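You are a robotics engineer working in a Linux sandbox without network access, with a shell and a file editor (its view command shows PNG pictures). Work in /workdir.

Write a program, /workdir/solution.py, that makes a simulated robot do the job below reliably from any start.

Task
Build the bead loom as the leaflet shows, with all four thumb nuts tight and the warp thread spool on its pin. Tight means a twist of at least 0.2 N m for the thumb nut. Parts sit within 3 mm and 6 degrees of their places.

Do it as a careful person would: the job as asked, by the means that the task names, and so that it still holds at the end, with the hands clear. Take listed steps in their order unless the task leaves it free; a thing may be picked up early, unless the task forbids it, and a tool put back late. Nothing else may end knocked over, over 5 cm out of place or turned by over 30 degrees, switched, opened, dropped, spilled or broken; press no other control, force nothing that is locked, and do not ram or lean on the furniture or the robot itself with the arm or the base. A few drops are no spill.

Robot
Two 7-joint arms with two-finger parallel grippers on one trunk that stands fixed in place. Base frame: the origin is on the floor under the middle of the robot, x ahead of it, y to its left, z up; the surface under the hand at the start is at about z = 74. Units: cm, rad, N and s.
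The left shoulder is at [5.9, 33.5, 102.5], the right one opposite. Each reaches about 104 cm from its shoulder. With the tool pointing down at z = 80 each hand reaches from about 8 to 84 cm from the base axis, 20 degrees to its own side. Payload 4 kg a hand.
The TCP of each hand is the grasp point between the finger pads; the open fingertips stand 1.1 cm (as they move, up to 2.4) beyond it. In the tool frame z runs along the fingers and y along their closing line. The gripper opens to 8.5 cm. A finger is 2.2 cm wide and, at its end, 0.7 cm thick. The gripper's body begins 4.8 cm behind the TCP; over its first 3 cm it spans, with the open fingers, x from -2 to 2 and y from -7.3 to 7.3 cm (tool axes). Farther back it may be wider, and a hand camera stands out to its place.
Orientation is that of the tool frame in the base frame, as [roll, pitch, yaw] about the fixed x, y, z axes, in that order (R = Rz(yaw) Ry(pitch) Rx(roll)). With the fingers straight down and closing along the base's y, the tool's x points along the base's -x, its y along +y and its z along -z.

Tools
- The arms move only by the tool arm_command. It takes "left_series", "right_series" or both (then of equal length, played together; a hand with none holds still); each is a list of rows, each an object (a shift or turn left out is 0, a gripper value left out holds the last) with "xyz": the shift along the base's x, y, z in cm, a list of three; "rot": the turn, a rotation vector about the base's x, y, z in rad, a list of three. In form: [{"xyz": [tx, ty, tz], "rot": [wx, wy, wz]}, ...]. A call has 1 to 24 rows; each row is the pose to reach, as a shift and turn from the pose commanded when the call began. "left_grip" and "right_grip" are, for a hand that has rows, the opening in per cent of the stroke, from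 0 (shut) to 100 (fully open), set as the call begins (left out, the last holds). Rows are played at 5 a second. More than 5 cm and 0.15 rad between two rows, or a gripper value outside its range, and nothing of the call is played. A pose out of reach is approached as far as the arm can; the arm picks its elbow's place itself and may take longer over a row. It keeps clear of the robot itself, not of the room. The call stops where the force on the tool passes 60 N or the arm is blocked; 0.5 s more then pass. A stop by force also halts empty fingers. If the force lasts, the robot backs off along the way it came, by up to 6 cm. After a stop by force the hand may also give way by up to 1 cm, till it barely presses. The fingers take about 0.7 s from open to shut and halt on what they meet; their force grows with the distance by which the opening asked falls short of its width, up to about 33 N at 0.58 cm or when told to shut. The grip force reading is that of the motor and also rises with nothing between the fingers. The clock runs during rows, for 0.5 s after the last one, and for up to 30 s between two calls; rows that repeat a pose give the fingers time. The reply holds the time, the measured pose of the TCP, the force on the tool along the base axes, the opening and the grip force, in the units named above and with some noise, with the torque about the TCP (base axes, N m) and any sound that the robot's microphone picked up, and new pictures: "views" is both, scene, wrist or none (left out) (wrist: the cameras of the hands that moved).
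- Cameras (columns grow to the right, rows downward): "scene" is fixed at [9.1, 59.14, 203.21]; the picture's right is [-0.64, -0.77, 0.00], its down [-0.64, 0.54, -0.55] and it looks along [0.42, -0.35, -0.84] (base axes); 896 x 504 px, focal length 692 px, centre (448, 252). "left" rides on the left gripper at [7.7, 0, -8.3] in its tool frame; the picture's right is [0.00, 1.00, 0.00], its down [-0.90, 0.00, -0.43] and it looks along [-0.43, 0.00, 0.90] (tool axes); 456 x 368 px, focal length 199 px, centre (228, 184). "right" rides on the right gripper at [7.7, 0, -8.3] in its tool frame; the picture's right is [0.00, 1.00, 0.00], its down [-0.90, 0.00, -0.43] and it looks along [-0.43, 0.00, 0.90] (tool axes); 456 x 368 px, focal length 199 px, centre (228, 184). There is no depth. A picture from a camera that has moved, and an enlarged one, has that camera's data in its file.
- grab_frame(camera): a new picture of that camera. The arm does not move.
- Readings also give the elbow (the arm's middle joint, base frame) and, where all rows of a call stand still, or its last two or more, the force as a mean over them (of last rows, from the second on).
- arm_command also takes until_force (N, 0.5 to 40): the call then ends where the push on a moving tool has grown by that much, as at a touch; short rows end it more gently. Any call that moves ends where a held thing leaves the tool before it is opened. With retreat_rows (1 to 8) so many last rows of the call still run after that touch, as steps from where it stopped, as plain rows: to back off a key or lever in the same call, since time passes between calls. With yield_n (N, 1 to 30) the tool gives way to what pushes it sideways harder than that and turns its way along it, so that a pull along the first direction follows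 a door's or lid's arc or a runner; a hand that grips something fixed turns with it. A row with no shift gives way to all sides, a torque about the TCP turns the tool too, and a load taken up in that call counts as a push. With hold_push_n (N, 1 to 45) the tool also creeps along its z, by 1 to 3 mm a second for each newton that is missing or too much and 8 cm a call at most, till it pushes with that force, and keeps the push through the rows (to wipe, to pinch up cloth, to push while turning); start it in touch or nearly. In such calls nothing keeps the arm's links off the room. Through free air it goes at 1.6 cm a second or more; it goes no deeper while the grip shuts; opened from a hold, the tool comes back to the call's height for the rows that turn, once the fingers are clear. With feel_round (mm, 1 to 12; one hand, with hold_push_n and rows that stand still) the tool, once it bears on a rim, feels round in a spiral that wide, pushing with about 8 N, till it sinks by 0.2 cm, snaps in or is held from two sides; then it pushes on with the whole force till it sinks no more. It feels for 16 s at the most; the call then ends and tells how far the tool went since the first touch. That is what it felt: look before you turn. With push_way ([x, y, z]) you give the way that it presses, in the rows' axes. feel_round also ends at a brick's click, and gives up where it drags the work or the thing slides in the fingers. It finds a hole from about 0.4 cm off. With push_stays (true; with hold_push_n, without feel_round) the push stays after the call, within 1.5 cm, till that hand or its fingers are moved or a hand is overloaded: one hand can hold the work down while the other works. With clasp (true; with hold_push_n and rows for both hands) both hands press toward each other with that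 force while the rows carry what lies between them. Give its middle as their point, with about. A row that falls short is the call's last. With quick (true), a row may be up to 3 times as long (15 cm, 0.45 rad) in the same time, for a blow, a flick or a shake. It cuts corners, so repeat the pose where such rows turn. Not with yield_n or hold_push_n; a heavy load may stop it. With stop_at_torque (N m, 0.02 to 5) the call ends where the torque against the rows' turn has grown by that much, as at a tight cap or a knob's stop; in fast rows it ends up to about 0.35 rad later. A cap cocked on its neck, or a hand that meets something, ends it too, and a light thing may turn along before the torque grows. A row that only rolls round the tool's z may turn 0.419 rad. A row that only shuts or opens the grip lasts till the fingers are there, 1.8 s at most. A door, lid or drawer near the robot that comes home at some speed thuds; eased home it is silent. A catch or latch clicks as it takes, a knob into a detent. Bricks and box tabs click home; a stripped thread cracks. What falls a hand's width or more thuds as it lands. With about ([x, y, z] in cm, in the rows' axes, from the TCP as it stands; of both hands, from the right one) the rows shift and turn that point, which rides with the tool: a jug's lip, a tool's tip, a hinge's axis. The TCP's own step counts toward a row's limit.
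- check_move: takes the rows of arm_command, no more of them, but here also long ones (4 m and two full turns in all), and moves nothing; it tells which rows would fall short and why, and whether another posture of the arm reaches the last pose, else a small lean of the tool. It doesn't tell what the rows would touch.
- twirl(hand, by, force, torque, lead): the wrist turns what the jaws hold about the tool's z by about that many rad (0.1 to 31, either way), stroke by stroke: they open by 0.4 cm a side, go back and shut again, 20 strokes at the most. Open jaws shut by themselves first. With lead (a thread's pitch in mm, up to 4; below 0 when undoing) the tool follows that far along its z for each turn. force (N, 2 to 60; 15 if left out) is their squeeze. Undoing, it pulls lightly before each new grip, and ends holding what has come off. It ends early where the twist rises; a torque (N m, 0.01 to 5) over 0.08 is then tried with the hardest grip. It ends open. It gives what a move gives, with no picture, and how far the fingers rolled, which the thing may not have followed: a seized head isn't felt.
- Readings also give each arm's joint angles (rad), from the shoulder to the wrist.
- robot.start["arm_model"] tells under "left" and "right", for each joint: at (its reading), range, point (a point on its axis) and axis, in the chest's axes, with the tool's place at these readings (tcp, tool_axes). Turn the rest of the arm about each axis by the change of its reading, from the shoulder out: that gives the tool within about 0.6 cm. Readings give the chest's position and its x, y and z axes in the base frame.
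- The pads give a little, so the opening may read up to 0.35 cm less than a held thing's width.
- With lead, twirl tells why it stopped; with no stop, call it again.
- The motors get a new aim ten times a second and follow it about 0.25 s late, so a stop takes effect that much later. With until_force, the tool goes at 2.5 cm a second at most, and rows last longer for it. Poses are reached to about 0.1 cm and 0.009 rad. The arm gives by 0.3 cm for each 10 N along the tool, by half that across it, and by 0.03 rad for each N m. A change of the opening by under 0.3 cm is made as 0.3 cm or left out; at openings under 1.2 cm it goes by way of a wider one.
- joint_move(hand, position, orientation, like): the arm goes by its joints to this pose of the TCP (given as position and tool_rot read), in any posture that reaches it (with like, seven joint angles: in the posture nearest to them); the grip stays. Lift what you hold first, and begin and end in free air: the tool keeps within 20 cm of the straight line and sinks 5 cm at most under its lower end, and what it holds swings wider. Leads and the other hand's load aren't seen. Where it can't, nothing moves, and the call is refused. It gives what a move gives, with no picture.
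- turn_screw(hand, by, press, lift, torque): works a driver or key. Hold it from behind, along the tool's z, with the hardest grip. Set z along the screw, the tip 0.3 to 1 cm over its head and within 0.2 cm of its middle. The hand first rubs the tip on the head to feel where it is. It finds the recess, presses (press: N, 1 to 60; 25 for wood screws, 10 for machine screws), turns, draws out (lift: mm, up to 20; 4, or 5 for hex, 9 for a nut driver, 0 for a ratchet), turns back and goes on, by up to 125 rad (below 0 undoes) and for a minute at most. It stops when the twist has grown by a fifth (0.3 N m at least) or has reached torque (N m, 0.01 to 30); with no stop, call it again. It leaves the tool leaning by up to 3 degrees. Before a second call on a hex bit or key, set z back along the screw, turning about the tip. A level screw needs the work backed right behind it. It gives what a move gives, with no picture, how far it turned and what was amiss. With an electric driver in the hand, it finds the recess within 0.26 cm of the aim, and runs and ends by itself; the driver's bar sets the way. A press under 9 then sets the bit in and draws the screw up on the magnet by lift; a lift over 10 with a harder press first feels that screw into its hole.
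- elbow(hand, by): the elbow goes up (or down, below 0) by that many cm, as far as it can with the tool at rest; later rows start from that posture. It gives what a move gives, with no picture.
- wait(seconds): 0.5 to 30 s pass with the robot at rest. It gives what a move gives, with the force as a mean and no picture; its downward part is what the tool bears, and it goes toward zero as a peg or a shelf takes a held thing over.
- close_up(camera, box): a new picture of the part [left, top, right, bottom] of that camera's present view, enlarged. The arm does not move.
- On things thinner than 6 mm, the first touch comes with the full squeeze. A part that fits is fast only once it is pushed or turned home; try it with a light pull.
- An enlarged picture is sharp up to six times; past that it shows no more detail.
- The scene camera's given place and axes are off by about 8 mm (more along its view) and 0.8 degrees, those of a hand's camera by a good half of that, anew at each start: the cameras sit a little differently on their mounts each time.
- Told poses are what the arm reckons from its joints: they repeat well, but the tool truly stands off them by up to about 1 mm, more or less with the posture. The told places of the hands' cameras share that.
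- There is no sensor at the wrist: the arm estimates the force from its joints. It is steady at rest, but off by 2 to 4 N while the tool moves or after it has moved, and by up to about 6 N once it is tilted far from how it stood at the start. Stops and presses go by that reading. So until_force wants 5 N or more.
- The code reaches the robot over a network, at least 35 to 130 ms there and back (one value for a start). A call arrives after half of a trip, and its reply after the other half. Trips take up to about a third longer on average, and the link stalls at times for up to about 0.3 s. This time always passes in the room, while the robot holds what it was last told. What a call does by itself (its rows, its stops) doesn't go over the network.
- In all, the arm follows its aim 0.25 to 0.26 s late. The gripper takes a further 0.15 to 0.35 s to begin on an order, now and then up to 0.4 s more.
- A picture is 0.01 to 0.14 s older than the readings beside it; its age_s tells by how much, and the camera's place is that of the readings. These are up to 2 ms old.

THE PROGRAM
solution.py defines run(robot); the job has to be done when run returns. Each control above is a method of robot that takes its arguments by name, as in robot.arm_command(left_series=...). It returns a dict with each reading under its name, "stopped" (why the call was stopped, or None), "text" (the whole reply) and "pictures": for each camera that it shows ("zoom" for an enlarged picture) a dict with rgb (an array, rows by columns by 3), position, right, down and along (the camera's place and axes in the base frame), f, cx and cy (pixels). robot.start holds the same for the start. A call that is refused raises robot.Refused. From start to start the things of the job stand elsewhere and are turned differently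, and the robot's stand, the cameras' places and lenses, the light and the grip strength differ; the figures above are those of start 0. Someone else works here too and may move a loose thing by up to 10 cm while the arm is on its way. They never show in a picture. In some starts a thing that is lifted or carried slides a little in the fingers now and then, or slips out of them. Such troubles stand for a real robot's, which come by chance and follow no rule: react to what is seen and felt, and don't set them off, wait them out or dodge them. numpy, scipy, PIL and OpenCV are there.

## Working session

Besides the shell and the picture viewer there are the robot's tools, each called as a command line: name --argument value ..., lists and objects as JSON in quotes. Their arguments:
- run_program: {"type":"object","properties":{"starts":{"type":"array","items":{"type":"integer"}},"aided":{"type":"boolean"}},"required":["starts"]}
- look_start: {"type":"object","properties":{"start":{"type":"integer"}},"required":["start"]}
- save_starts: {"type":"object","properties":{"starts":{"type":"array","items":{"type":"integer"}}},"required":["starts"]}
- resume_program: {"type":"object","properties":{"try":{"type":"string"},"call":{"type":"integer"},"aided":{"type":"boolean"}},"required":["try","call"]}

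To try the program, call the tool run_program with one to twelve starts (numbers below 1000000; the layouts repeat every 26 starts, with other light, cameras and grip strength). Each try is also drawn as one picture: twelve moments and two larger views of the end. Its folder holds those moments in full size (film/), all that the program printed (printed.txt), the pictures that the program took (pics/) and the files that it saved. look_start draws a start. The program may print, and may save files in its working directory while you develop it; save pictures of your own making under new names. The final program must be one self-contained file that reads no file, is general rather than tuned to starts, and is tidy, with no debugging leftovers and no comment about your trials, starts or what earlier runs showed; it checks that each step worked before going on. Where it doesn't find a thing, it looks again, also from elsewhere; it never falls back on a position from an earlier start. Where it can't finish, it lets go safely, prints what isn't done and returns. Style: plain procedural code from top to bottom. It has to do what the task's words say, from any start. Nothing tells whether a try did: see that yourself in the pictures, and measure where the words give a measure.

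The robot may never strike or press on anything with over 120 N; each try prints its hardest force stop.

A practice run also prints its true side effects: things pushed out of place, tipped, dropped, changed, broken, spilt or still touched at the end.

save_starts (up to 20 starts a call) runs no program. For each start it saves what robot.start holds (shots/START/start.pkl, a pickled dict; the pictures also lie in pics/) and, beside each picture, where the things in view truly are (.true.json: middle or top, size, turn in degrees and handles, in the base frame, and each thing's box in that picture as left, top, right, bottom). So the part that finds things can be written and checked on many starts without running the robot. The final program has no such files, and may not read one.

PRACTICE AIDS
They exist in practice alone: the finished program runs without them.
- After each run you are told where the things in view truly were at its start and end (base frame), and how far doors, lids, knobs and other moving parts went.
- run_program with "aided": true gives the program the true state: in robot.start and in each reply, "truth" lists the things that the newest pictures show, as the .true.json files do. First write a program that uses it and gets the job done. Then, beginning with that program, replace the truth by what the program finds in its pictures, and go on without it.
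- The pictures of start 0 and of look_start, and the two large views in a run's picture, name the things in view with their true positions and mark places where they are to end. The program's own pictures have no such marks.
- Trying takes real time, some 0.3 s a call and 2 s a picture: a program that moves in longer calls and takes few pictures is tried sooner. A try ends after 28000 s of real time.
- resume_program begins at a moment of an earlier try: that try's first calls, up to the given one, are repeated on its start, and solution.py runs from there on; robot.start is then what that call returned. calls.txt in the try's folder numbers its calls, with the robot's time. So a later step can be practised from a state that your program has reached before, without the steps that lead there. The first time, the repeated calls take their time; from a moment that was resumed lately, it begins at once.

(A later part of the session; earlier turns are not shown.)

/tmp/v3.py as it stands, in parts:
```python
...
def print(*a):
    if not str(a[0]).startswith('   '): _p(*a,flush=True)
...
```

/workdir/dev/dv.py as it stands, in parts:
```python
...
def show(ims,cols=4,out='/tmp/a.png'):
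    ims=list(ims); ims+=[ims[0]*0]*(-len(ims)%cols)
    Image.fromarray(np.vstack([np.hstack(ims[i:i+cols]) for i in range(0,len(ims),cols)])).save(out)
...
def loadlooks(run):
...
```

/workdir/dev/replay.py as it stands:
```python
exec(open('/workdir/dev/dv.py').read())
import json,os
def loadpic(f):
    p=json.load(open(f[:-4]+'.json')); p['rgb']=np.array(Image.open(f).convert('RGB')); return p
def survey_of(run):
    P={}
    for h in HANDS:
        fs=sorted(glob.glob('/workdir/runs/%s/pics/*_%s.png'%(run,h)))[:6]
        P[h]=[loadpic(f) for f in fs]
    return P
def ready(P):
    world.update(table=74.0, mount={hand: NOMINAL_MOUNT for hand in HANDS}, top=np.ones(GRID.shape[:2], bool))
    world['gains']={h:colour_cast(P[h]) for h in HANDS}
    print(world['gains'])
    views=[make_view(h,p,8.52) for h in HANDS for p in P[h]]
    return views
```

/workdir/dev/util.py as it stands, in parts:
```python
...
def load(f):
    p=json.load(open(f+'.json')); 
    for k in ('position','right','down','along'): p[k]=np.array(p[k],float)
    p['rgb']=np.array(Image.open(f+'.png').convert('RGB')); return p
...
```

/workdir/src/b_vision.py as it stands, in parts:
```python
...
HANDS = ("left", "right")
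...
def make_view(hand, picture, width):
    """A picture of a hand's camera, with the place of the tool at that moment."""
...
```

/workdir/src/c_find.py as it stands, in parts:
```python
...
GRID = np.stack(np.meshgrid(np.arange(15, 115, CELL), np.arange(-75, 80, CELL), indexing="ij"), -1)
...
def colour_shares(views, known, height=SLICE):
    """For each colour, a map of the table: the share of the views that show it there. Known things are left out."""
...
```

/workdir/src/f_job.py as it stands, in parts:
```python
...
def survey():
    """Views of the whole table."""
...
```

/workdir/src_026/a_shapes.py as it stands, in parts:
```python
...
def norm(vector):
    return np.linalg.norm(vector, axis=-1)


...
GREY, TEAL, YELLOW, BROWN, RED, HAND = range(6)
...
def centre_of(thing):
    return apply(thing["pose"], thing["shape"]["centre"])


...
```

run_program --starts '[122,128,1000,1001,1002,1003,1004,1005,1006,1007,1008,1009]' --aided true

```text
start 122: the program ran to its end; ended at 134 s after 43 calls; force stops 0; side effects: none; picture: runs/028_start122/film.png
truly, at the start (base frame, cm): loom base middle [62.5, 1.3, 77.9], turned -89.0 degrees; loom side middle [68.3, 37.9, 76.0], turned -4.0 degrees; loom top rail middle [70.8, 23.6, 74.6], turned 4.0 degrees; warp roller middle [79.2, -2.1, 75.3], turned 158.0 degrees; spring bridge middle [68.4, -49.0, 75.7], turned 54.0 degrees; loom side middle [68.9, 51.8, 76.0], turned -1.0 degrees; loom top rail middle [70.8, 31.1, 74.6], turned -171.0 degrees; warp roller middle [79.7, -31.2, 75.3], turned 13.0 degrees; spring bridge middle [53.4, -39.5, 75.7], turned -25.0 degrees; warp thread spool middle [61.7, -29.1, 76.6], turned 123.0 degrees; thumb nut middle [48.5, 18.8, 74.8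], turned 71.0 degrees; thumb nut middle [50.4, -5.7, 74.8], turned 140.0 degrees; thumb nut middle [74.2, 9.8, 74.8], turned 84.0 degrees; thumb nut middle [50.4, -13.9, 74.8], turned 173.0 degrees
truly, at the end (base frame, cm): loom base middle [62.5, 1.3, 77.9], turned -89.0 degrees; loom side middle [68.3, 37.9, 76.0], turned -4.0 degrees; loom top rail middle [70.8, 23.6, 74.6], turned 4.0 degrees; warp roller middle [79.2, -2.1, 75.3], turned 158.0 degrees; spring bridge middle [68.4, -49.0, 75.7], turned 54.0 degrees; loom side middle [68.9, 51.8, 76.0], turned -1.0 degrees; loom top rail middle [70.8, 31.1, 74.6], turned -171.0 degrees; warp roller middle [79.7, -31.2, 75.3], turned 13.0 degrees; spring bridge middle [53.4, -39.5, 75.7], turned -25.0 degrees; warp thread spool middle [61.7, -29.1, 76.6], turned 123.0 degrees; thumb nut middle [48.5, 18.8, 74.8], turned 71.0 degrees; thumb nut middle [50.4, -5.7, 74.8], turned 140.0 degrees; thumb nut middle [74.2, 9.8, 74.8], turned 84.0 degrees; thumb nut middle [50.4, -13.9, 74.8], turned 173.0 degrees; loom leaflet middle [99.6, -2.5, 87.3], turned -99.0 degrees
yaw 0.0 | base 0.11/0.97 | side 0.18/0.89 | rail 0.20/0.98 | roller 0.14/0.97 | bridge 0.22/0.88 | side 0.23/0.96 | rail 0.16/0.97 | roller 0.21/0.77 | bridge 0.17/0.95 | spool 0.10/0.85 | nut 0.12/0.86 | nut 0.13/0.92 | nut 0.13/0.92 | nut 0.08/0.91 top [ 44.75 -59.  ] [114.75  61.  ] leaflet [(array([89.7, -1.3]), np.float64(-0.15))]

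start 128: the program ran to its end; ended at 131 s after 43 calls; force stops 0; side effects: none; picture: runs/028_start128/film.png
truly, at the start (base frame, cm): loom base middle [56.7, 10.7, 77.9], turned -90.0 degrees; loom side middle [53.8, 48.8, 76.0], turned -3.0 degrees; loom top rail middle [57.8, 34.5, 74.6], turned 4.0 degrees; warp roller middle [71.1, -31.9, 75.3], turned 69.0 degrees; spring bridge middle [42.3, -22.1, 75.7], turned -122.0 degrees; loom side middle [67.5, 59.1, 76.0], turned 168.0 degrees; loom top rail middle [62.5, 42.4, 74.6], turned 7.0 degrees; warp roller middle [66.1, -20.4, 75.3], turned -117.0 degrees; spring bridge middle [44.7, -8.8, 75.7], turned -179.0 degrees; warp thread spool middle [53.6, -34.4, 76.6], turned -83.0 degrees; thumb nut middle [38.0, 9.4, 74.8], turned -79.0 degrees; thumb nut middle [69.0, 2.3, 74.8], turned 158.0 degrees; thumb nut middle [44.1, 17.1, 74.8], turned 122.0 degrees; thumb nut middle [49.9, -15.3, 74.8], turned 64.0 degrees
truly, at the end (base frame, cm): loom base middle [56.7, 10.7, 77.9], turned -90.0 degrees; loom side middle [53.8, 48.8, 76.0], turned -3.0 degrees; loom top rail middle [57.8, 34.5, 74.6], turned 4.0 degrees; warp roller middle [71.1, -31.9, 75.3], turned 69.0 degrees; spring bridge middle [42.3, -22.1, 75.7], turned -122.0 degrees; loom side middle [67.5, 59.1, 76.0], turned 168.0 degrees; loom top rail middle [62.5, 42.4, 74.6], turned 7.0 degrees; warp roller middle [66.1, -20.4, 75.3], turned -117.0 degrees; spring bridge middle [44.7, -8.8, 75.7], turned -179.0 degrees; warp thread spool middle [53.6, -34.4, 76.6], turned -83.0 degrees; thumb nut middle [38.0, 9.4, 74.8], turned -79.0 degrees; thumb nut middle [69.0, 2.3, 74.8], turned 158.0 degrees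; thumb nut middle [44.1, 17.1, 74.8], turned 122.0 degrees; thumb nut middle [49.9, -15.3, 74.8], turned 64.0 degrees; loom leaflet middle [88.5, 9.4, 87.3], turned -85.0 degrees
yaw -0.3 | base 0.05/0.95 | side 0.15/0.87 | rail 0.09/0.99 | roller 0.05/0.96 | bridge 0.09/0.94 | side 0.04/0.86 | rail 0.04/0.98 | roller 0.08/0.94 | bridge 0.03/0.93 | spool 0.12/0.59 | nut 0.10/0.83 | nut 0.03/0.88 | nut 0.06/0.84 | nut 0.10/0.86 top [ 21. -49.] [114.75  71.5 ] leaflet [(array([78.6,  8.1]), np.float64(0.09))]

start 1000: the program ran to its end; ended at 134 s after 43 calls; force stops 0; side effects: none; picture: runs/028_start1000/film.png
truly, at the start (base frame, cm): loom base middle [66.7, 0.7, 77.9], turned -90.0 degrees; loom side middle [61.2, 36.3, 76.0], turned -13.0 degrees; loom top rail middle [64.4, 21.5, 74.6], turned 0.0 degrees; warp roller middle [53.9, -14.2, 75.3], turned -147.0 degrees; spring bridge middle [66.7, -42.2, 75.7], turned 130.0 degrees; loom side middle [61.0, 49.3, 76.0], turned -10.0 degrees; loom top rail middle [63.7, 28.5, 74.6], turned -3.0 degrees; warp roller middle [56.7, -42.6, 75.3], turned -4.0 degrees; spring bridge middle [80.1, -26.3, 75.7], turned -176.0 degrees; warp thread spool middle [68.4, -24.2, 76.6], turned -112.0 degrees; thumb nut middle [53.9, -3.0, 74.8], turned 145.0 degrees; thumb nut middle [51.5, 5.6, 74.8], turned -158.0 degrees; thumb nut middle [65.8, -29.9, 74.8], turned -108.0 degrees; thumb nut middle [78.1, -3.5, 74.8], turned 142.0 degrees
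truly, at the end (base frame, cm): loom base middle [66.7, 0.7, 77.9], turned -90.0 degrees; loom side middle [61.2, 36.3, 76.0], turned -13.0 degrees; loom top rail middle [64.4, 21.5, 74.6], turned 0.0 degrees; warp roller middle [53.9, -14.2, 75.3], turned -147.0 degrees; spring bridge middle [66.7, -42.2, 75.7], turned 130.0 degrees; loom side middle [61.0, 49.3, 76.0], turned -10.0 degrees; loom top rail middle [63.7, 28.5, 74.6], turned -3.0 degrees; warp roller middle [56.7, -42.6, 75.3], turned -4.0 degrees; spring bridge middle [80.1, -26.3, 75.7], turned -176.0 degrees; warp thread spool middle [68.4, -24.2, 76.6], turned -112.0 degrees; thumb nut middle [53.9, -3.0, 74.8], turned 145.0 degrees; thumb nut middle [51.5, 5.6, 74.8], turned -158.0 degrees; thumb nut middle [65.8, -29.9, 74.8], turned -108.0 degrees; thumb nut middle [78.1, -3.5, 74.8], turned 142.0 degrees; loom leaflet middle [97.6, 12.0, 87.3], turned -78.0 degrees
yaw 0.0 | base 0.08/0.98 | side 0.17/0.78 | rail 0.10/0.90 | roller 0.04/0.96 | bridge 0.10/0.82 | side 0.29/0.94 | rail 0.16/0.98 | roller 0.08/0.87 | bridge 0.17/0.94 | spool 0.02/0.84 | nut 0.06/0.92 | nut 0.07/0.91 | nut 0.02/0.88 | nut 0.05/0.90 top [ 44.75 -59.  ] [114.75  61.  ] leaflet [(array([88.3,  9.7]), np.float64(0.21))]

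start 1001: the program ran to its end; ended at 135 s after 43 calls; force stops 0; side effects: none; picture: runs/028_start1001/film.png
truly, at the start (base frame, cm): loom base middle [68.1, 8.6, 77.9], turned 89.0 degrees; loom side middle [73.6, 42.8, 76.0], turned 180.0 degrees; loom top rail middle [66.7, 55.6, 74.6], turned 12.0 degrees; warp roller middle [83.6, -4.4, 75.3], turned -52.0 degrees; spring bridge middle [80.8, -18.4, 75.7], turned -80.0 degrees; loom side middle [68.0, 46.3, 76.0], turned 0.0 degrees; loom top rail middle [72.8, 36.2, 74.6], turned -170.0 degrees; warp roller middle [72.5, -41.7, 75.3], turned -96.0 degrees; spring bridge middle [70.0, -27.7, 75.7], turned 128.0 degrees; warp thread spool middle [57.4, -20.8, 76.6], turned 110.0 degrees; thumb nut middle [63.4, -17.3, 74.8], turned -109.0 degrees; thumb nut middle [57.2, 3.6, 74.8], turned 126.0 degrees; thumb nut middle [55.0, 21.8, 74.8], turned -87.0 degrees; thumb nut middle [69.9, -13.8, 74.8], turned -17.0 degrees
truly, at the end (base frame, cm): loom base middle [68.1, 8.6, 77.9], turned 89.0 degrees; loom side middle [73.6, 42.8, 76.0], turned 180.0 degrees; loom top rail middle [66.7, 55.6, 74.6], turned 12.0 degrees; warp roller middle [83.6, -4.4, 75.3], turned -52.0 degrees; spring bridge middle [80.8, -18.4, 75.7], turned -80.0 degrees; loom side middle [68.0, 46.3, 76.0], turned 0.0 degrees; loom top rail middle [72.8, 36.2, 74.6], turned -170.0 degrees; warp roller middle [72.5, -41.7, 75.3], turned -96.0 degrees; spring bridge middle [70.0, -27.7, 75.7], turned 128.0 degrees; warp thread spool middle [57.4, -20.8, 76.6], turned 110.0 degrees; thumb nut middle [57.2, 3.6, 74.8], turned 126.0 degrees; thumb nut middle [55.0, 21.8, 74.8], turned -87.0 degrees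; thumb nut middle [69.9, -13.8, 74.8], turned -17.0 degrees; loom leaflet middle [104.2, 4.9, 87.3], turned -94.0 degrees
yaw -0.3 | base 0.08/0.94 | side 0.02/0.86 | rail 0.18/0.97 | roller 0.05/0.78 | bridge 0.23/0.88 | side 0.27/0.75 | rail 0.01/0.98 | roller 0.07/0.95 | bridge 0.22/0.78 | spool 0.06/0.87 | nut 0.04/0.67 | nut 0.04/0.76 | nut 0.12/0.66 | nut 0.13/0.80 top [ 49.5 -54. ] [114.75  66.  ] leaflet [(array([94.4,  5.7]), np.float64(-0.07))]

start 1002: the program ran to its end; ended at 132 s after 43 calls; force stops 0; side effects: none; picture: runs/028_start1002/film.png
truly, at the start (base frame, cm): loom base middle [63.8, 11.8, 77.9], turned -86.0 degrees; loom side middle [58.1, 47.2, 76.0], turned 180.0 degrees; loom top rail middle [60.2, 33.5, 74.6], turned 0.0 degrees; warp roller middle [78.2, 18.9, 75.3], turned -155.0 degrees; spring bridge middle [48.0, -11.0, 75.7], turned -11.0 degrees; loom side middle [63.3, 59.2, 76.0], turned 154.0 degrees; loom top rail middle [73.6, 41.5, 74.6], turned -5.0 degrees; warp roller middle [71.6, -29.7, 75.3], turned -13.0 degrees; spring bridge middle [48.0, 3.4, 75.7], turned 49.0 degrees; warp thread spool middle [58.6, -21.4, 76.6], turned 111.0 degrees; thumb nut middle [45.7, 17.3, 74.8], turned -83.0 degrees; thumb nut middle [48.2, 21.9, 74.8], turned 97.0 degrees; thumb nut middle [49.1, 27.9, 74.8], turned 166.0 degrees; thumb nut middle [59.9, -12.1, 74.8], turned -154.0 degrees
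truly, at the end (base frame, cm): loom base middle [63.8, 11.8, 77.9], turned -86.0 degrees; loom side middle [58.1, 47.2, 76.0], turned 180.0 degrees; loom top rail middle [60.2, 33.5, 74.6], turned 0.0 degrees; warp roller middle [78.2, 18.9, 75.3], turned -155.0 degrees; spring bridge middle [48.0, -11.0, 75.7], turned -11.0 degrees; loom side middle [63.3, 59.2, 76.0], turned 154.0 degrees; loom top rail middle [73.6, 41.5, 74.6], turned -5.0 degrees; warp roller middle [71.6, -29.7, 75.3], turned -13.0 degrees; spring bridge middle [48.0, 3.4, 75.7], turned 49.0 degrees; warp thread spool middle [58.6, -21.4, 76.6], turned 111.0 degrees; thumb nut middle [45.7, 17.3, 74.8], turned -83.0 degrees; thumb nut middle [48.2, 21.9, 74.8], turned 97.0 degrees; thumb nut middle [49.1, 27.9, 74.8], turned 166.0 degrees; thumb nut middle [59.9, -12.1, 74.8], turned -154.0 degrees; loom leaflet middle [94.5, 3.9, 87.3], turned -92.0 degrees
yaw -0.2 | base 0.15/0.97 | side 0.05/0.96 | rail 0.07/0.98 | roller 0.03/0.95 | bridge 0.11/0.91 | side 0.02/0.96 | rail 0.03/0.98 | roller 0.15/0.97 | bridge 0.12/0.95 | spool 0.17/0.37 | nut 0.01/0.86 | nut 0.05/0.87 | nut 0.16/0.91 | nut 0.10/0.88 top [ 39.75 -49.25] [114.75  71.  ] leaflet [(array([84.6,  4.3]), np.float64(-0.04))]

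start 1003: the program ran to its end; ended at 132 s after 43 calls; force stops 0; side effects: none; picture: runs/028_start1003/film.png
truly, at the start (base frame, cm): loom base middle [63.5, -0.3, 77.9], turned -103.0 degrees; loom side middle [57.3, 53.7, 76.0], turned 161.0 degrees; loom top rail middle [58.7, 23.6, 74.6], turned -4.0 degrees; warp roller middle [79.4, -30.3, 75.3], turned 80.0 degrees; spring bridge middle [54.0, -23.9, 75.7], turned 87.0 degrees; loom side middle [57.5, 42.7, 76.0], turned 2.0 degrees; loom top rail middle [66.4, 35.7, 74.6], turned -9.0 degrees; warp roller middle [65.3, -29.8, 75.3], turned -174.0 degrees; spring bridge middle [48.7, -39.0, 75.7], turned 40.0 degrees; warp thread spool middle [57.4, -40.4, 76.6], turned -106.0 degrees; thumb nut middle [48.5, 7.8, 74.8], turned 61.0 degrees; thumb nut middle [59.5, 28.7, 74.8], turned 172.0 degrees; thumb nut middle [46.7, -5.7, 74.8], turned 179.0 degrees; thumb nut middle [46.1, -15.0, 74.8], turned -118.0 degrees
truly, at the end (base frame, cm): loom base middle [63.5, -0.3, 77.9], turned -103.0 degrees; loom side middle [57.3, 53.7, 76.0], turned 161.0 degrees; loom top rail middle [58.7, 23.6, 74.6], turned -4.0 degrees; warp roller middle [79.4, -30.3, 75.3], turned 80.0 degrees; spring bridge middle [54.0, -23.9, 75.7], turned 87.0 degrees; loom side middle [57.5, 42.7, 76.0], turned 2.0 degrees; loom top rail middle [66.4, 35.7, 74.6], turned -9.0 degrees; warp roller middle [65.3, -29.8, 75.3], turned -174.0 degrees; spring bridge middle [48.7, -39.0, 75.7], turned 40.0 degrees; warp thread spool middle [57.4, -40.4, 76.6], turned -106.0 degrees; thumb nut middle [48.5, 7.8, 74.8], turned 61.0 degrees; thumb nut middle [59.5, 28.7, 74.8], turned 172.0 degrees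; thumb nut middle [46.7, -5.7, 74.8], turned 179.0 degrees; thumb nut middle [46.1, -15.0, 74.8], turned -118.0 degrees; loom leaflet middle [91.6, -2.8, 87.3], turned -76.0 degrees
yaw 0.0 | base 0.13/0.95 | side 0.23/0.92 | rail 0.06/0.98 | roller 0.16/0.90 | bridge 0.16/0.92 | side 0.01/0.96 | rail 0.06/0.97 | roller 0.18/0.96 | bridge 0.10/0.91 | spool 0.14/0.70 | nut 0.08/0.89 | nut 0.11/0.86 | nut 0.07/0.88 | nut 0.14/0.87 top [ 39.5  -59.25] [114.75  61.25] leaflet [(array([82., -5.]), np.float64(0.25))]

start 1004: the program ran to its end; ended at 133 s after 43 calls; force stops 0; side effects: none; picture: runs/028_start1004/film.png
truly, at the start (base frame, cm): loom base middle [59.2, -0.1, 77.9], turned 92.0 degrees; loom side middle [56.1, 35.6, 76.0], turned 9.0 degrees; loom top rail middle [63.7, 24.4, 74.6], turned 3.0 degrees; warp roller middle [72.2, -8.2, 75.3], turned 159.0 degrees; spring bridge middle [47.7, -41.1, 75.7], turned 6.0 degrees; loom side middle [58.9, 45.2, 76.0], turned -164.0 degrees; loom top rail middle [60.2, 28.7, 74.6], turned 0.0 degrees; warp roller middle [71.4, -40.1, 75.3], turned -98.0 degrees; spring bridge middle [59.0, -28.1, 75.7], turned -59.0 degrees; warp thread spool middle [43.2, -31.1, 76.6], turned -73.0 degrees; thumb nut middle [79.2, 9.5, 74.8], turned 115.0 degrees; thumb nut middle [47.5, 14.3, 74.8], turned -45.0 degrees; thumb nut middle [46.3, -4.9, 74.8], turned -114.0 degrees; thumb nut middle [69.8, -24.1, 74.8], turned 123.0 degrees
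truly, at the end (base frame, cm): loom base middle [59.2, -0.1, 77.9], turned 92.0 degrees; loom side middle [56.1, 35.6, 76.0], turned 9.0 degrees; loom top rail middle [63.7, 24.4, 74.6], turned 3.0 degrees; warp roller middle [72.2, -8.2, 75.3], turned 159.0 degrees; spring bridge middle [47.7, -41.1, 75.7], turned 6.0 degrees; loom side middle [58.9, 45.2, 76.0], turned -164.0 degrees; loom top rail middle [60.2, 28.7, 74.6], turned 0.0 degrees; warp roller middle [71.4, -40.1, 75.3], turned -98.0 degrees; spring bridge middle [59.0, -28.1, 75.7], turned -59.0 degrees; warp thread spool middle [43.2, -31.1, 76.6], turned -73.0 degrees; thumb nut middle [79.2, 9.5, 74.8], turned 115.0 degrees; thumb nut middle [47.5, 14.3, 74.8], turned -45.0 degrees; thumb nut middle [46.3, -4.9, 74.8], turned -114.0 degrees; thumb nut middle [69.8, -24.1, 74.8], turned 123.0 degrees; loom leaflet middle [94.3, -11.7, 87.3], turned -92.0 degrees
yaw 0.1 | base 0.07/0.97 | side 0.10/0.96 | rail 0.01/0.99 | roller 0.09/0.97 | bridge 0.18/0.74 | side 0.07/0.96 | rail 0.03/0.98 | roller 0.17/0.96 | bridge 0.17/0.95 | spool 0.08/0.87 | nut 0.05/0.90 | nut 0.04/0.89 | nut 0.06/0.89 | nut 0.14/0.89 top [ 39.75 -59.25] [114.75  61.  ] leaflet [(array([ 84.6, -11.1]), np.float64(-0.04))]

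start 1005: the program ran to its end; ended at 133 s after 43 calls; force stops 0; side effects: none; picture: runs/028_start1005/film.png
truly, at the start (base frame, cm): loom base middle [67.6, 11.7, 77.9], turned -80.0 degrees; loom side middle [68.8, 45.2, 76.0], turned -172.0 degrees; loom top rail middle [65.2, 33.5, 74.6], turned 0.0 degrees; warp roller middle [80.3, -13.4, 75.3], turned -83.0 degrees; spring bridge middle [50.9, -25.6, 75.7], turned -61.0 degrees; loom side middle [62.8, 59.9, 76.0], turned 36.0 degrees; loom top rail middle [68.9, 37.6, 74.6], turned -2.0 degrees; warp roller middle [63.9, -19.5, 75.3], turned -147.0 degrees; spring bridge middle [79.6, -25.2, 75.7], turned 87.0 degrees; warp thread spool middle [64.4, -33.5, 76.6], turned 111.0 degrees; thumb nut middle [48.0, 12.0, 74.8], turned 83.0 degrees; thumb nut middle [54.8, 10.5, 74.8], turned 174.0 degrees; thumb nut middle [50.3, -4.2, 74.8], turned -147.0 degrees; thumb nut middle [49.9, -10.9, 74.8], turned -160.0 degrees
truly, at the end (base frame, cm): loom base middle [67.6, 11.7, 77.9], turned -80.0 degrees; loom side middle [68.8, 45.2, 76.0], turned -172.0 degrees; loom top rail middle [65.2, 33.5, 74.6], turned 0.0 degrees; warp roller middle [80.3, -13.4, 75.3], turned -83.0 degrees; spring bridge middle [50.9, -25.6, 75.7], turned -61.0 degrees; loom side middle [62.8, 59.9, 76.0], turned 36.0 degrees; loom top rail middle [68.9, 37.6, 74.6], turned -2.0 degrees; warp roller middle [63.9, -19.5, 75.3], turned -147.0 degrees; spring bridge middle [79.6, -25.2, 75.7], turned 87.0 degrees; warp thread spool middle [64.4, -33.5, 76.6], turned 111.0 degrees; thumb nut middle [48.0, 12.0, 74.8], turned 83.0 degrees; thumb nut middle [54.8, 10.5, 74.8], turned 174.0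 degrees; thumb nut middle [50.3, -4.2, 74.8], turned -147.0 degrees; thumb nut middle [49.9, -10.9, 74.8], turned -160.0 degrees; loom leaflet middle [100.8, 7.6, 87.3], turned -94.0 degrees
yaw -0.3 | base 0.18/0.95 | side 0.08/0.88 | rail 0.01/0.93 | roller 0.24/0.70 | bridge 0.18/0.88 | side 0.16/0.85 | rail 0.03/0.98 | roller 0.24/0.80 | bridge 0.30/0.89 | spool 0.24/0.46 | nut 0.01/0.81 | nut 0.22/0.77 | MISSING nut [50.3, -4.2, 74.8] | nut 0.19/0.80 top [ 44.75 -49.25] [114.75  71.  ] leaflet [(array([90.9,  8. ]), np.float64(-0.06))]

start 1006: the program ran to its end; ended at 134 s after 43 calls; force stops 0; side effects: none; picture: runs/028_start1006/film.png
truly, at the start (base frame, cm): loom base middle [62.5, 1.3, 77.9], turned -89.0 degrees; loom side middle [68.3, 37.9, 76.0], turned -4.0 degrees; loom top rail middle [70.8, 23.6, 74.6], turned 4.0 degrees; warp roller middle [79.2, -2.1, 75.3], turned 158.0 degrees; spring bridge middle [68.4, -49.0, 75.7], turned 54.0 degrees; loom side middle [68.9, 51.8, 76.0], turned -1.0 degrees; loom top rail middle [70.8, 31.1, 74.6], turned -171.0 degrees; warp roller middle [79.7, -31.2, 75.3], turned 13.0 degrees; spring bridge middle [53.4, -39.5, 75.7], turned -25.0 degrees; warp thread spool middle [61.7, -29.1, 76.6], turned 123.0 degrees; thumb nut middle [48.5, 18.8, 74.8], turned 71.0 degrees; thumb nut middle [50.4, -5.7, 74.8], turned 140.0 degrees; thumb nut middle [74.2, 9.8, 74.8], turned 84.0 degrees; thumb nut middle [50.4, -13.9, 74.8], turned 173.0 degrees
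truly, at the end (base frame, cm): loom base middle [62.5, 1.3, 77.9], turned -89.0 degrees; loom side middle [68.3, 37.9, 76.0], turned -4.0 degrees; loom top rail middle [70.8, 23.6, 74.6], turned 4.0 degrees; warp roller middle [79.2, -2.1, 75.3], turned 158.0 degrees; spring bridge middle [68.4, -49.0, 75.7], turned 54.0 degrees; loom side middle [68.9, 51.8, 76.0], turned -1.0 degrees; loom top rail middle [70.8, 31.1, 74.6], turned -171.0 degrees; warp roller middle [79.7, -31.2, 75.3], turned 13.0 degrees; spring bridge middle [53.4, -39.5, 75.7], turned -25.0 degrees; warp thread spool middle [61.7, -29.1, 76.6], turned 123.0 degrees; thumb nut middle [48.5, 18.8, 74.8], turned 71.0 degrees; thumb nut middle [50.4, -5.7, 74.8], turned 140.0 degrees; thumb nut middle [74.2, 9.8, 74.8], turned 84.0 degrees; thumb nut middle [50.4, -13.9, 74.8], turned 173.0 degrees; loom leaflet middle [99.6, -2.5, 87.3], turned -99.0 degrees
yaw 0.0 | base 0.08/0.97 | side 0.27/0.88 | rail 0.23/0.98 | roller 0.10/0.95 | bridge 0.18/0.65 | side 0.38/0.97 | rail 0.22/0.98 | roller 0.11/0.80 | bridge 0.12/0.82 | spool 0.04/0.87 | nut 0.12/0.88 | nut 0.07/0.92 | nut 0.08/0.89 | nut 0.08/0.93 top [ 44.75 -59.  ] [114.75  61.  ] leaflet [(array([90. , -0.7]), np.float64(-0.17))]

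start 1007: the program ran to its end; ended at 132 s after 43 calls; force stops 0; side effects: none; picture: runs/028_start1007/film.png
truly, at the start (base frame, cm): loom base middle [57.4, -0.9, 77.9], turned -86.0 degrees; loom side middle [60.5, 34.6, 76.0], turned -178.0 degrees; loom top rail middle [58.4, 22.9, 74.6], turned 2.0 degrees; warp roller middle [71.7, -13.3, 75.3], turned -157.0 degrees; spring bridge middle [62.9, -32.7, 75.7], turned -22.0 degrees; loom side middle [60.5, 45.6, 76.0], turned 11.0 degrees; loom top rail middle [57.5, 28.8, 74.6], turned 8.0 degrees; warp roller middle [49.9, -31.2, 75.3], turned -94.0 degrees; spring bridge middle [45.7, -41.2, 75.7], turned -38.0 degrees; warp thread spool middle [40.4, -8.3, 76.6], turned 129.0 degrees; thumb nut middle [40.4, -16.1, 74.8], turned -82.0 degrees; thumb nut middle [45.8, -0.2, 74.8], turned 145.0 degrees; thumb nut middle [74.6, -23.8, 74.8], turned 108.0 degrees; thumb nut middle [45.2, 9.4, 74.8], turned -105.0 degrees
truly, at the end (base frame, cm): loom base middle [57.4, -0.9, 77.9], turned -86.0 degrees; loom side middle [60.5, 34.6, 76.0], turned -178.0 degrees; loom top rail middle [58.4, 22.9, 74.6], turned 2.0 degrees; warp roller middle [71.7, -13.3, 75.3], turned -157.0 degrees; spring bridge middle [62.9, -32.7, 75.7], turned -22.0 degrees; loom side middle [60.5, 45.6, 76.0], turned 11.0 degrees; loom top rail middle [57.5, 28.8, 74.6], turned 8.0 degrees; warp roller middle [49.9, -31.2, 75.3], turned -94.0 degrees; spring bridge middle [45.7, -41.2, 75.7], turned -38.0 degrees; warp thread spool middle [40.4, -8.3, 76.6], turned 129.0 degrees; thumb nut middle [40.4, -16.1, 74.8], turned -82.0 degrees; thumb nut middle [45.8, -0.2, 74.8], turned 145.0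 degrees; thumb nut middle [74.6, -23.8, 74.8], turned 108.0 degrees; thumb nut middle [45.2, 9.4, 74.8], turned -105.0 degrees; loom leaflet middle [87.9, 6.2, 87.3], turned -90.0 degrees
yaw 0.5 | base 0.14/0.97 | side 0.06/0.95 | rail 0.07/0.99 | roller 0.18/0.97 | bridge 0.27/0.93 | side 0.14/0.96 | rail 0.08/0.99 | roller 0.14/0.89 | bridge 0.16/0.79 | spool 0.09/0.81 | nut 0.13/0.88 | nut 0.12/0.91 | nut 0.24/0.90 | nut 0.06/0.90 top [ 34.75 -59.25] [114.75  61.25] leaflet [(array([78.3,  6.3]), np.float64(-0.02))]

start 1008: the program ran to its end; ended at 135 s after 43 calls; force stops 0; side effects: none; picture: runs/028_start1008/film.png
truly, at the start (base frame, cm): loom base middle [59.6, 12.7, 77.9], turned -88.0 degrees; loom side middle [58.2, 43.6, 76.0], turned 5.0 degrees; loom top rail middle [58.9, 34.7, 74.6], turned 0.0 degrees; warp roller middle [79.7, -8.3, 75.3], turned 147.0 degrees; spring bridge middle [46.2, -8.9, 75.7], turned 42.0 degrees; loom side middle [56.6, 54.5, 76.0], turned -7.0 degrees; loom top rail middle [60.2, 38.7, 74.6], turned 0.0 degrees; warp roller middle [60.4, -15.0, 75.3], turned -128.0 degrees; spring bridge middle [58.2, -28.3, 75.7], turned -114.0 degrees; warp thread spool middle [76.6, -21.9, 76.6], turned -16.0 degrees; thumb nut middle [71.3, 27.7, 74.8], turned 42.0 degrees; thumb nut middle [73.3, 20.6, 74.8], turned -98.0 degrees; thumb nut middle [47.1, -20.2, 74.8], turned -174.0 degrees; thumb nut middle [48.4, 2.0, 74.8], turned 40.0 degrees
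truly, at the end (base frame, cm): loom base middle [59.6, 12.7, 77.9], turned -88.0 degrees; loom side middle [58.2, 43.6, 76.0], turned 5.0 degrees; loom top rail middle [58.9, 34.7, 74.6], turned 0.0 degrees; warp roller middle [79.7, -8.3, 75.3], turned 147.0 degrees; spring bridge middle [46.2, -8.9, 75.7], turned 42.0 degrees; loom side middle [56.6, 54.5, 76.0], turned -7.0 degrees; loom top rail middle [60.2, 38.7, 74.6], turned 0.0 degrees; warp roller middle [60.4, -15.0, 75.3], turned -128.0 degrees; spring bridge middle [58.2, -28.3, 75.7], turned -114.0 degrees; thumb nut middle [71.3, 27.7, 74.8], turned 42.0 degrees; thumb nut middle [73.3, 20.6, 74.8], turned -98.0 degrees; thumb nut middle [47.1, -20.2, 74.8], turned -174.0 degrees; thumb nut middle [48.4, 2.0, 74.8], turned 40.0 degrees; loom leaflet middle [91.0, 22.7, 87.3], turned -103.0 degrees
yaw -0.1 | base 0.14/0.98 | side 0.23/0.96 | rail 0.17/0.99 | roller 0.04/0.90 | bridge 0.11/0.93 | side 0.21/0.97 | rail 0.14/0.99 | roller 0.06/0.94 | bridge 0.00/0.83 | spool 0.05/0.76 | nut 0.16/0.87 | nut 0.07/0.86 | nut 0.03/0.74 | nut 0.12/0.87 top [ 39.5 -49. ] [114.75  71.25] leaflet [(array([81.6, 25.3]), np.float64(-0.24))]

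start 1009: the program ran to its end; ended at 136 s after 43 calls; force stops 0; side effects: none; picture: runs/028_start1009/film.png
truly, at the start (base frame, cm): loom base middle [73.2, 5.8, 77.9], turned 98.0 degrees; loom side middle [73.1, 56.5, 76.0], turned -167.0 degrees; loom top rail middle [60.9, 27.4, 74.6], turned 1.0 degrees; warp roller middle [64.4, -17.9, 75.3], turned -84.0 degrees; spring bridge middle [68.3, -26.5, 75.7], turned -105.0 degrees; loom side middle [80.1, 41.1, 76.0], turned 174.0 degrees; loom top rail middle [62.3, 34.1, 74.6], turned 9.0 degrees; warp roller middle [87.4, -24.8, 75.3], turned -125.0 degrees; spring bridge middle [50.2, 1.6, 75.7], turned -32.0 degrees; warp thread spool middle [58.6, -29.1, 76.6], turned -111.0 degrees; thumb nut middle [53.1, 23.4, 74.8], turned -95.0 degrees; thumb nut middle [57.9, 43.4, 74.8], turned 104.0 degrees; thumb nut middle [57.8, 6.8, 74.8], turned -134.0 degrees; thumb nut middle [56.3, 16.2, 74.8], turned -14.0 degrees
truly, at the end (base frame, cm): loom base middle [73.2, 5.8, 77.9], turned 98.0 degrees; loom side middle [73.1, 56.5, 76.0], turned -167.0 degrees; loom top rail middle [60.9, 27.4, 74.6], turned 1.0 degrees; warp roller middle [64.4, -17.9, 75.3], turned -84.0 degrees; spring bridge middle [68.3, -26.5, 75.7], turned -105.0 degrees; loom side middle [80.1, 41.1, 76.0], turned 174.0 degrees; loom top rail middle [62.3, 34.1, 74.6], turned 9.0 degrees; warp roller middle [87.4, -24.8, 75.3], turned -125.0 degrees; spring bridge middle [50.2, 1.6, 75.7], turned -32.0 degrees; warp thread spool middle [58.6, -29.1, 76.6], turned -111.0 degrees; thumb nut middle [53.1, 23.4, 74.8], turned -95.0 degrees; thumb nut middle [57.9, 43.4, 74.8], turned 104.0 degrees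; thumb nut middle [57.8, 6.8, 74.8], turned -134.0 degrees; thumb nut middle [56.3, 16.2, 74.8], turned -14.0 degrees; loom leaflet middle [99.1, 6.5, 87.3], turned -90.0 degrees
yaw 0.4 | base 0.03/0.92 | side 0.18/0.88 | rail 0.04/0.92 | roller 0.10/0.91 | bridge 0.17/0.89 | side 0.04/0.87 | rail 0.07/0.96 | roller 0.15/0.94 | bridge 0.08/0.89 | spool 0.03/0.85 | nut 0.10/0.85 | nut 0.04/0.67 | nut 0.04/0.87 | nut 0.05/0.91 top [ 44.5 -54. ] [114.75  66.  ] leaflet [(array([89.3,  6.3]), np.float64(0.0))]
```

```bash
cd /workdir && cat >> dev/replay.py <<'EOF'
def loadsurvey(run):
    S=pickle.load(open('/workdir/runs/%s/survey.pkl'%run,'rb'))
    L=loadlooks(run)
    views=[make_view(h,p,8.52) for h,P in zip(HANDS,S[-2:]) for p in P]
    return views,L
EOF
cat > /tmp/r4.py <<'EOF'
exec(open('/workdir/dev/replay.py').read())
ims=[]
for r in sorted(glob.glob('/workdir/runs/028_*')):
    r=os.path.basename(r)
    views,L=loadsurvey(r); base=L[0]['T'][0]
    sh=colour_shares(views,[],0)[GREY]; grey=sh>0.6
    grey[norm(GRID - centre_of(base)[:2]) < 16] = True
    prof=grey[:, np.abs(GRID[0, :, 1] - centre_of(base)[1]) < 40].mean(1)
    print(r,' '.join('%2d'%(p*99) for p in prof[:340:8]))
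    ims.append(np.dstack([sh*255]*3).astype(np.uint8)[::-1,::-1])
show(ims,3)
EOF
python3 /tmp/r4.py
```

```text
028_start1000  0  0  0  0  0  0  0  0  0  0  0  0  0  0  0 99 96 95 82 83 83 81 89 79 80 78 75 75 76 78 89 92 95 86 99 97 86 72 61 45 45 58 57
028_start1001  0  0  0  0  0  0  0  0  0  0  0  0  0  0  0  0  0  0 99 99 90 90 90 89 77 79 79 77 73 76 77 85 82 82 82 85 88 93 98 99 93 57 45
028_start1002  0  0  0  0  0  0  1  0  0  0  0  0  0 99 96 88 84 79 90 92 92 87 77 79 83 83 82 81 83 83 92 89 89 91 95 84 50 52 48 51 75 80 70
028_start1003  0  0  0  0  0  0  0  0  0  0  0  0  0 99 99 92 85 88 94 90 86 85 83 85 84 70 79 89 88 85 94 92 89 78 71 65 56 51 51 62 69 88 95
028_start1004  1  0  0  0  0  0  1  0  0  0  0  0  0 95 91 96 84 91 89 85 79 79 81 80 79 78 90 86 83 86 90 95 94 95 99 86 47 45 43 53 83 78 69
028_start1005  0  0  0  0  0  0  0  0  0  0  0  0  0  0  0 99 94 91 88 94 87 90 86 83 81 76 77 81 81 86 80 80 82 86 85 94 95 98 98 76 47 50 49
028_start1006  0  0  0  0  0  0  0  0  0  0  0  0  0  0  0 99 99 95 95 99 92 81 82 79 80 83 82 82 90 90 90 87 73 68 85 92 99 97 79 69 49 55 70
028_start1007  0  0  0  0  0  0  1  0  2  0 99 99 93 90 94 90 84 86 83 77 82 80 82 79 76 81 90 89 84 83 85 97 96 47 45 44 63 62 77 87 96 98 94
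028_start1008  0  0  0  0  0  0  0  0  0  0  0  0  0 99 93 90 82 87 89 85 78 82 79 79 78 78 85 89 86 88 95 90 82 76 65 57 49 53 65 72 80 79 83
028_start1009  0  0  0  0  0  0  0  0  0  0  0  0  0  0  0 99 95 90 90 87 94 85 83 90 90 83 81 84 77 79 80 82 90 89 86 90 89 88 56 37 38 44 66
028_start122  0  0  0  0  0  0  0  0  0  0  0  0  0  0  0 99 98 94 94 99 90 80 82 79 80 81 81 80 90 89 89 86 70 66 83 93 99 86 73 56 43 46 52
028_start128  3  2  2 30 35 37 39 46 40 36 99 94 94 94 93 77 93 88 79 83 83 84 83 78 78 84 85 88 91 93 96 96 99 78 59 65 73 71 91 97 94 99 99
```

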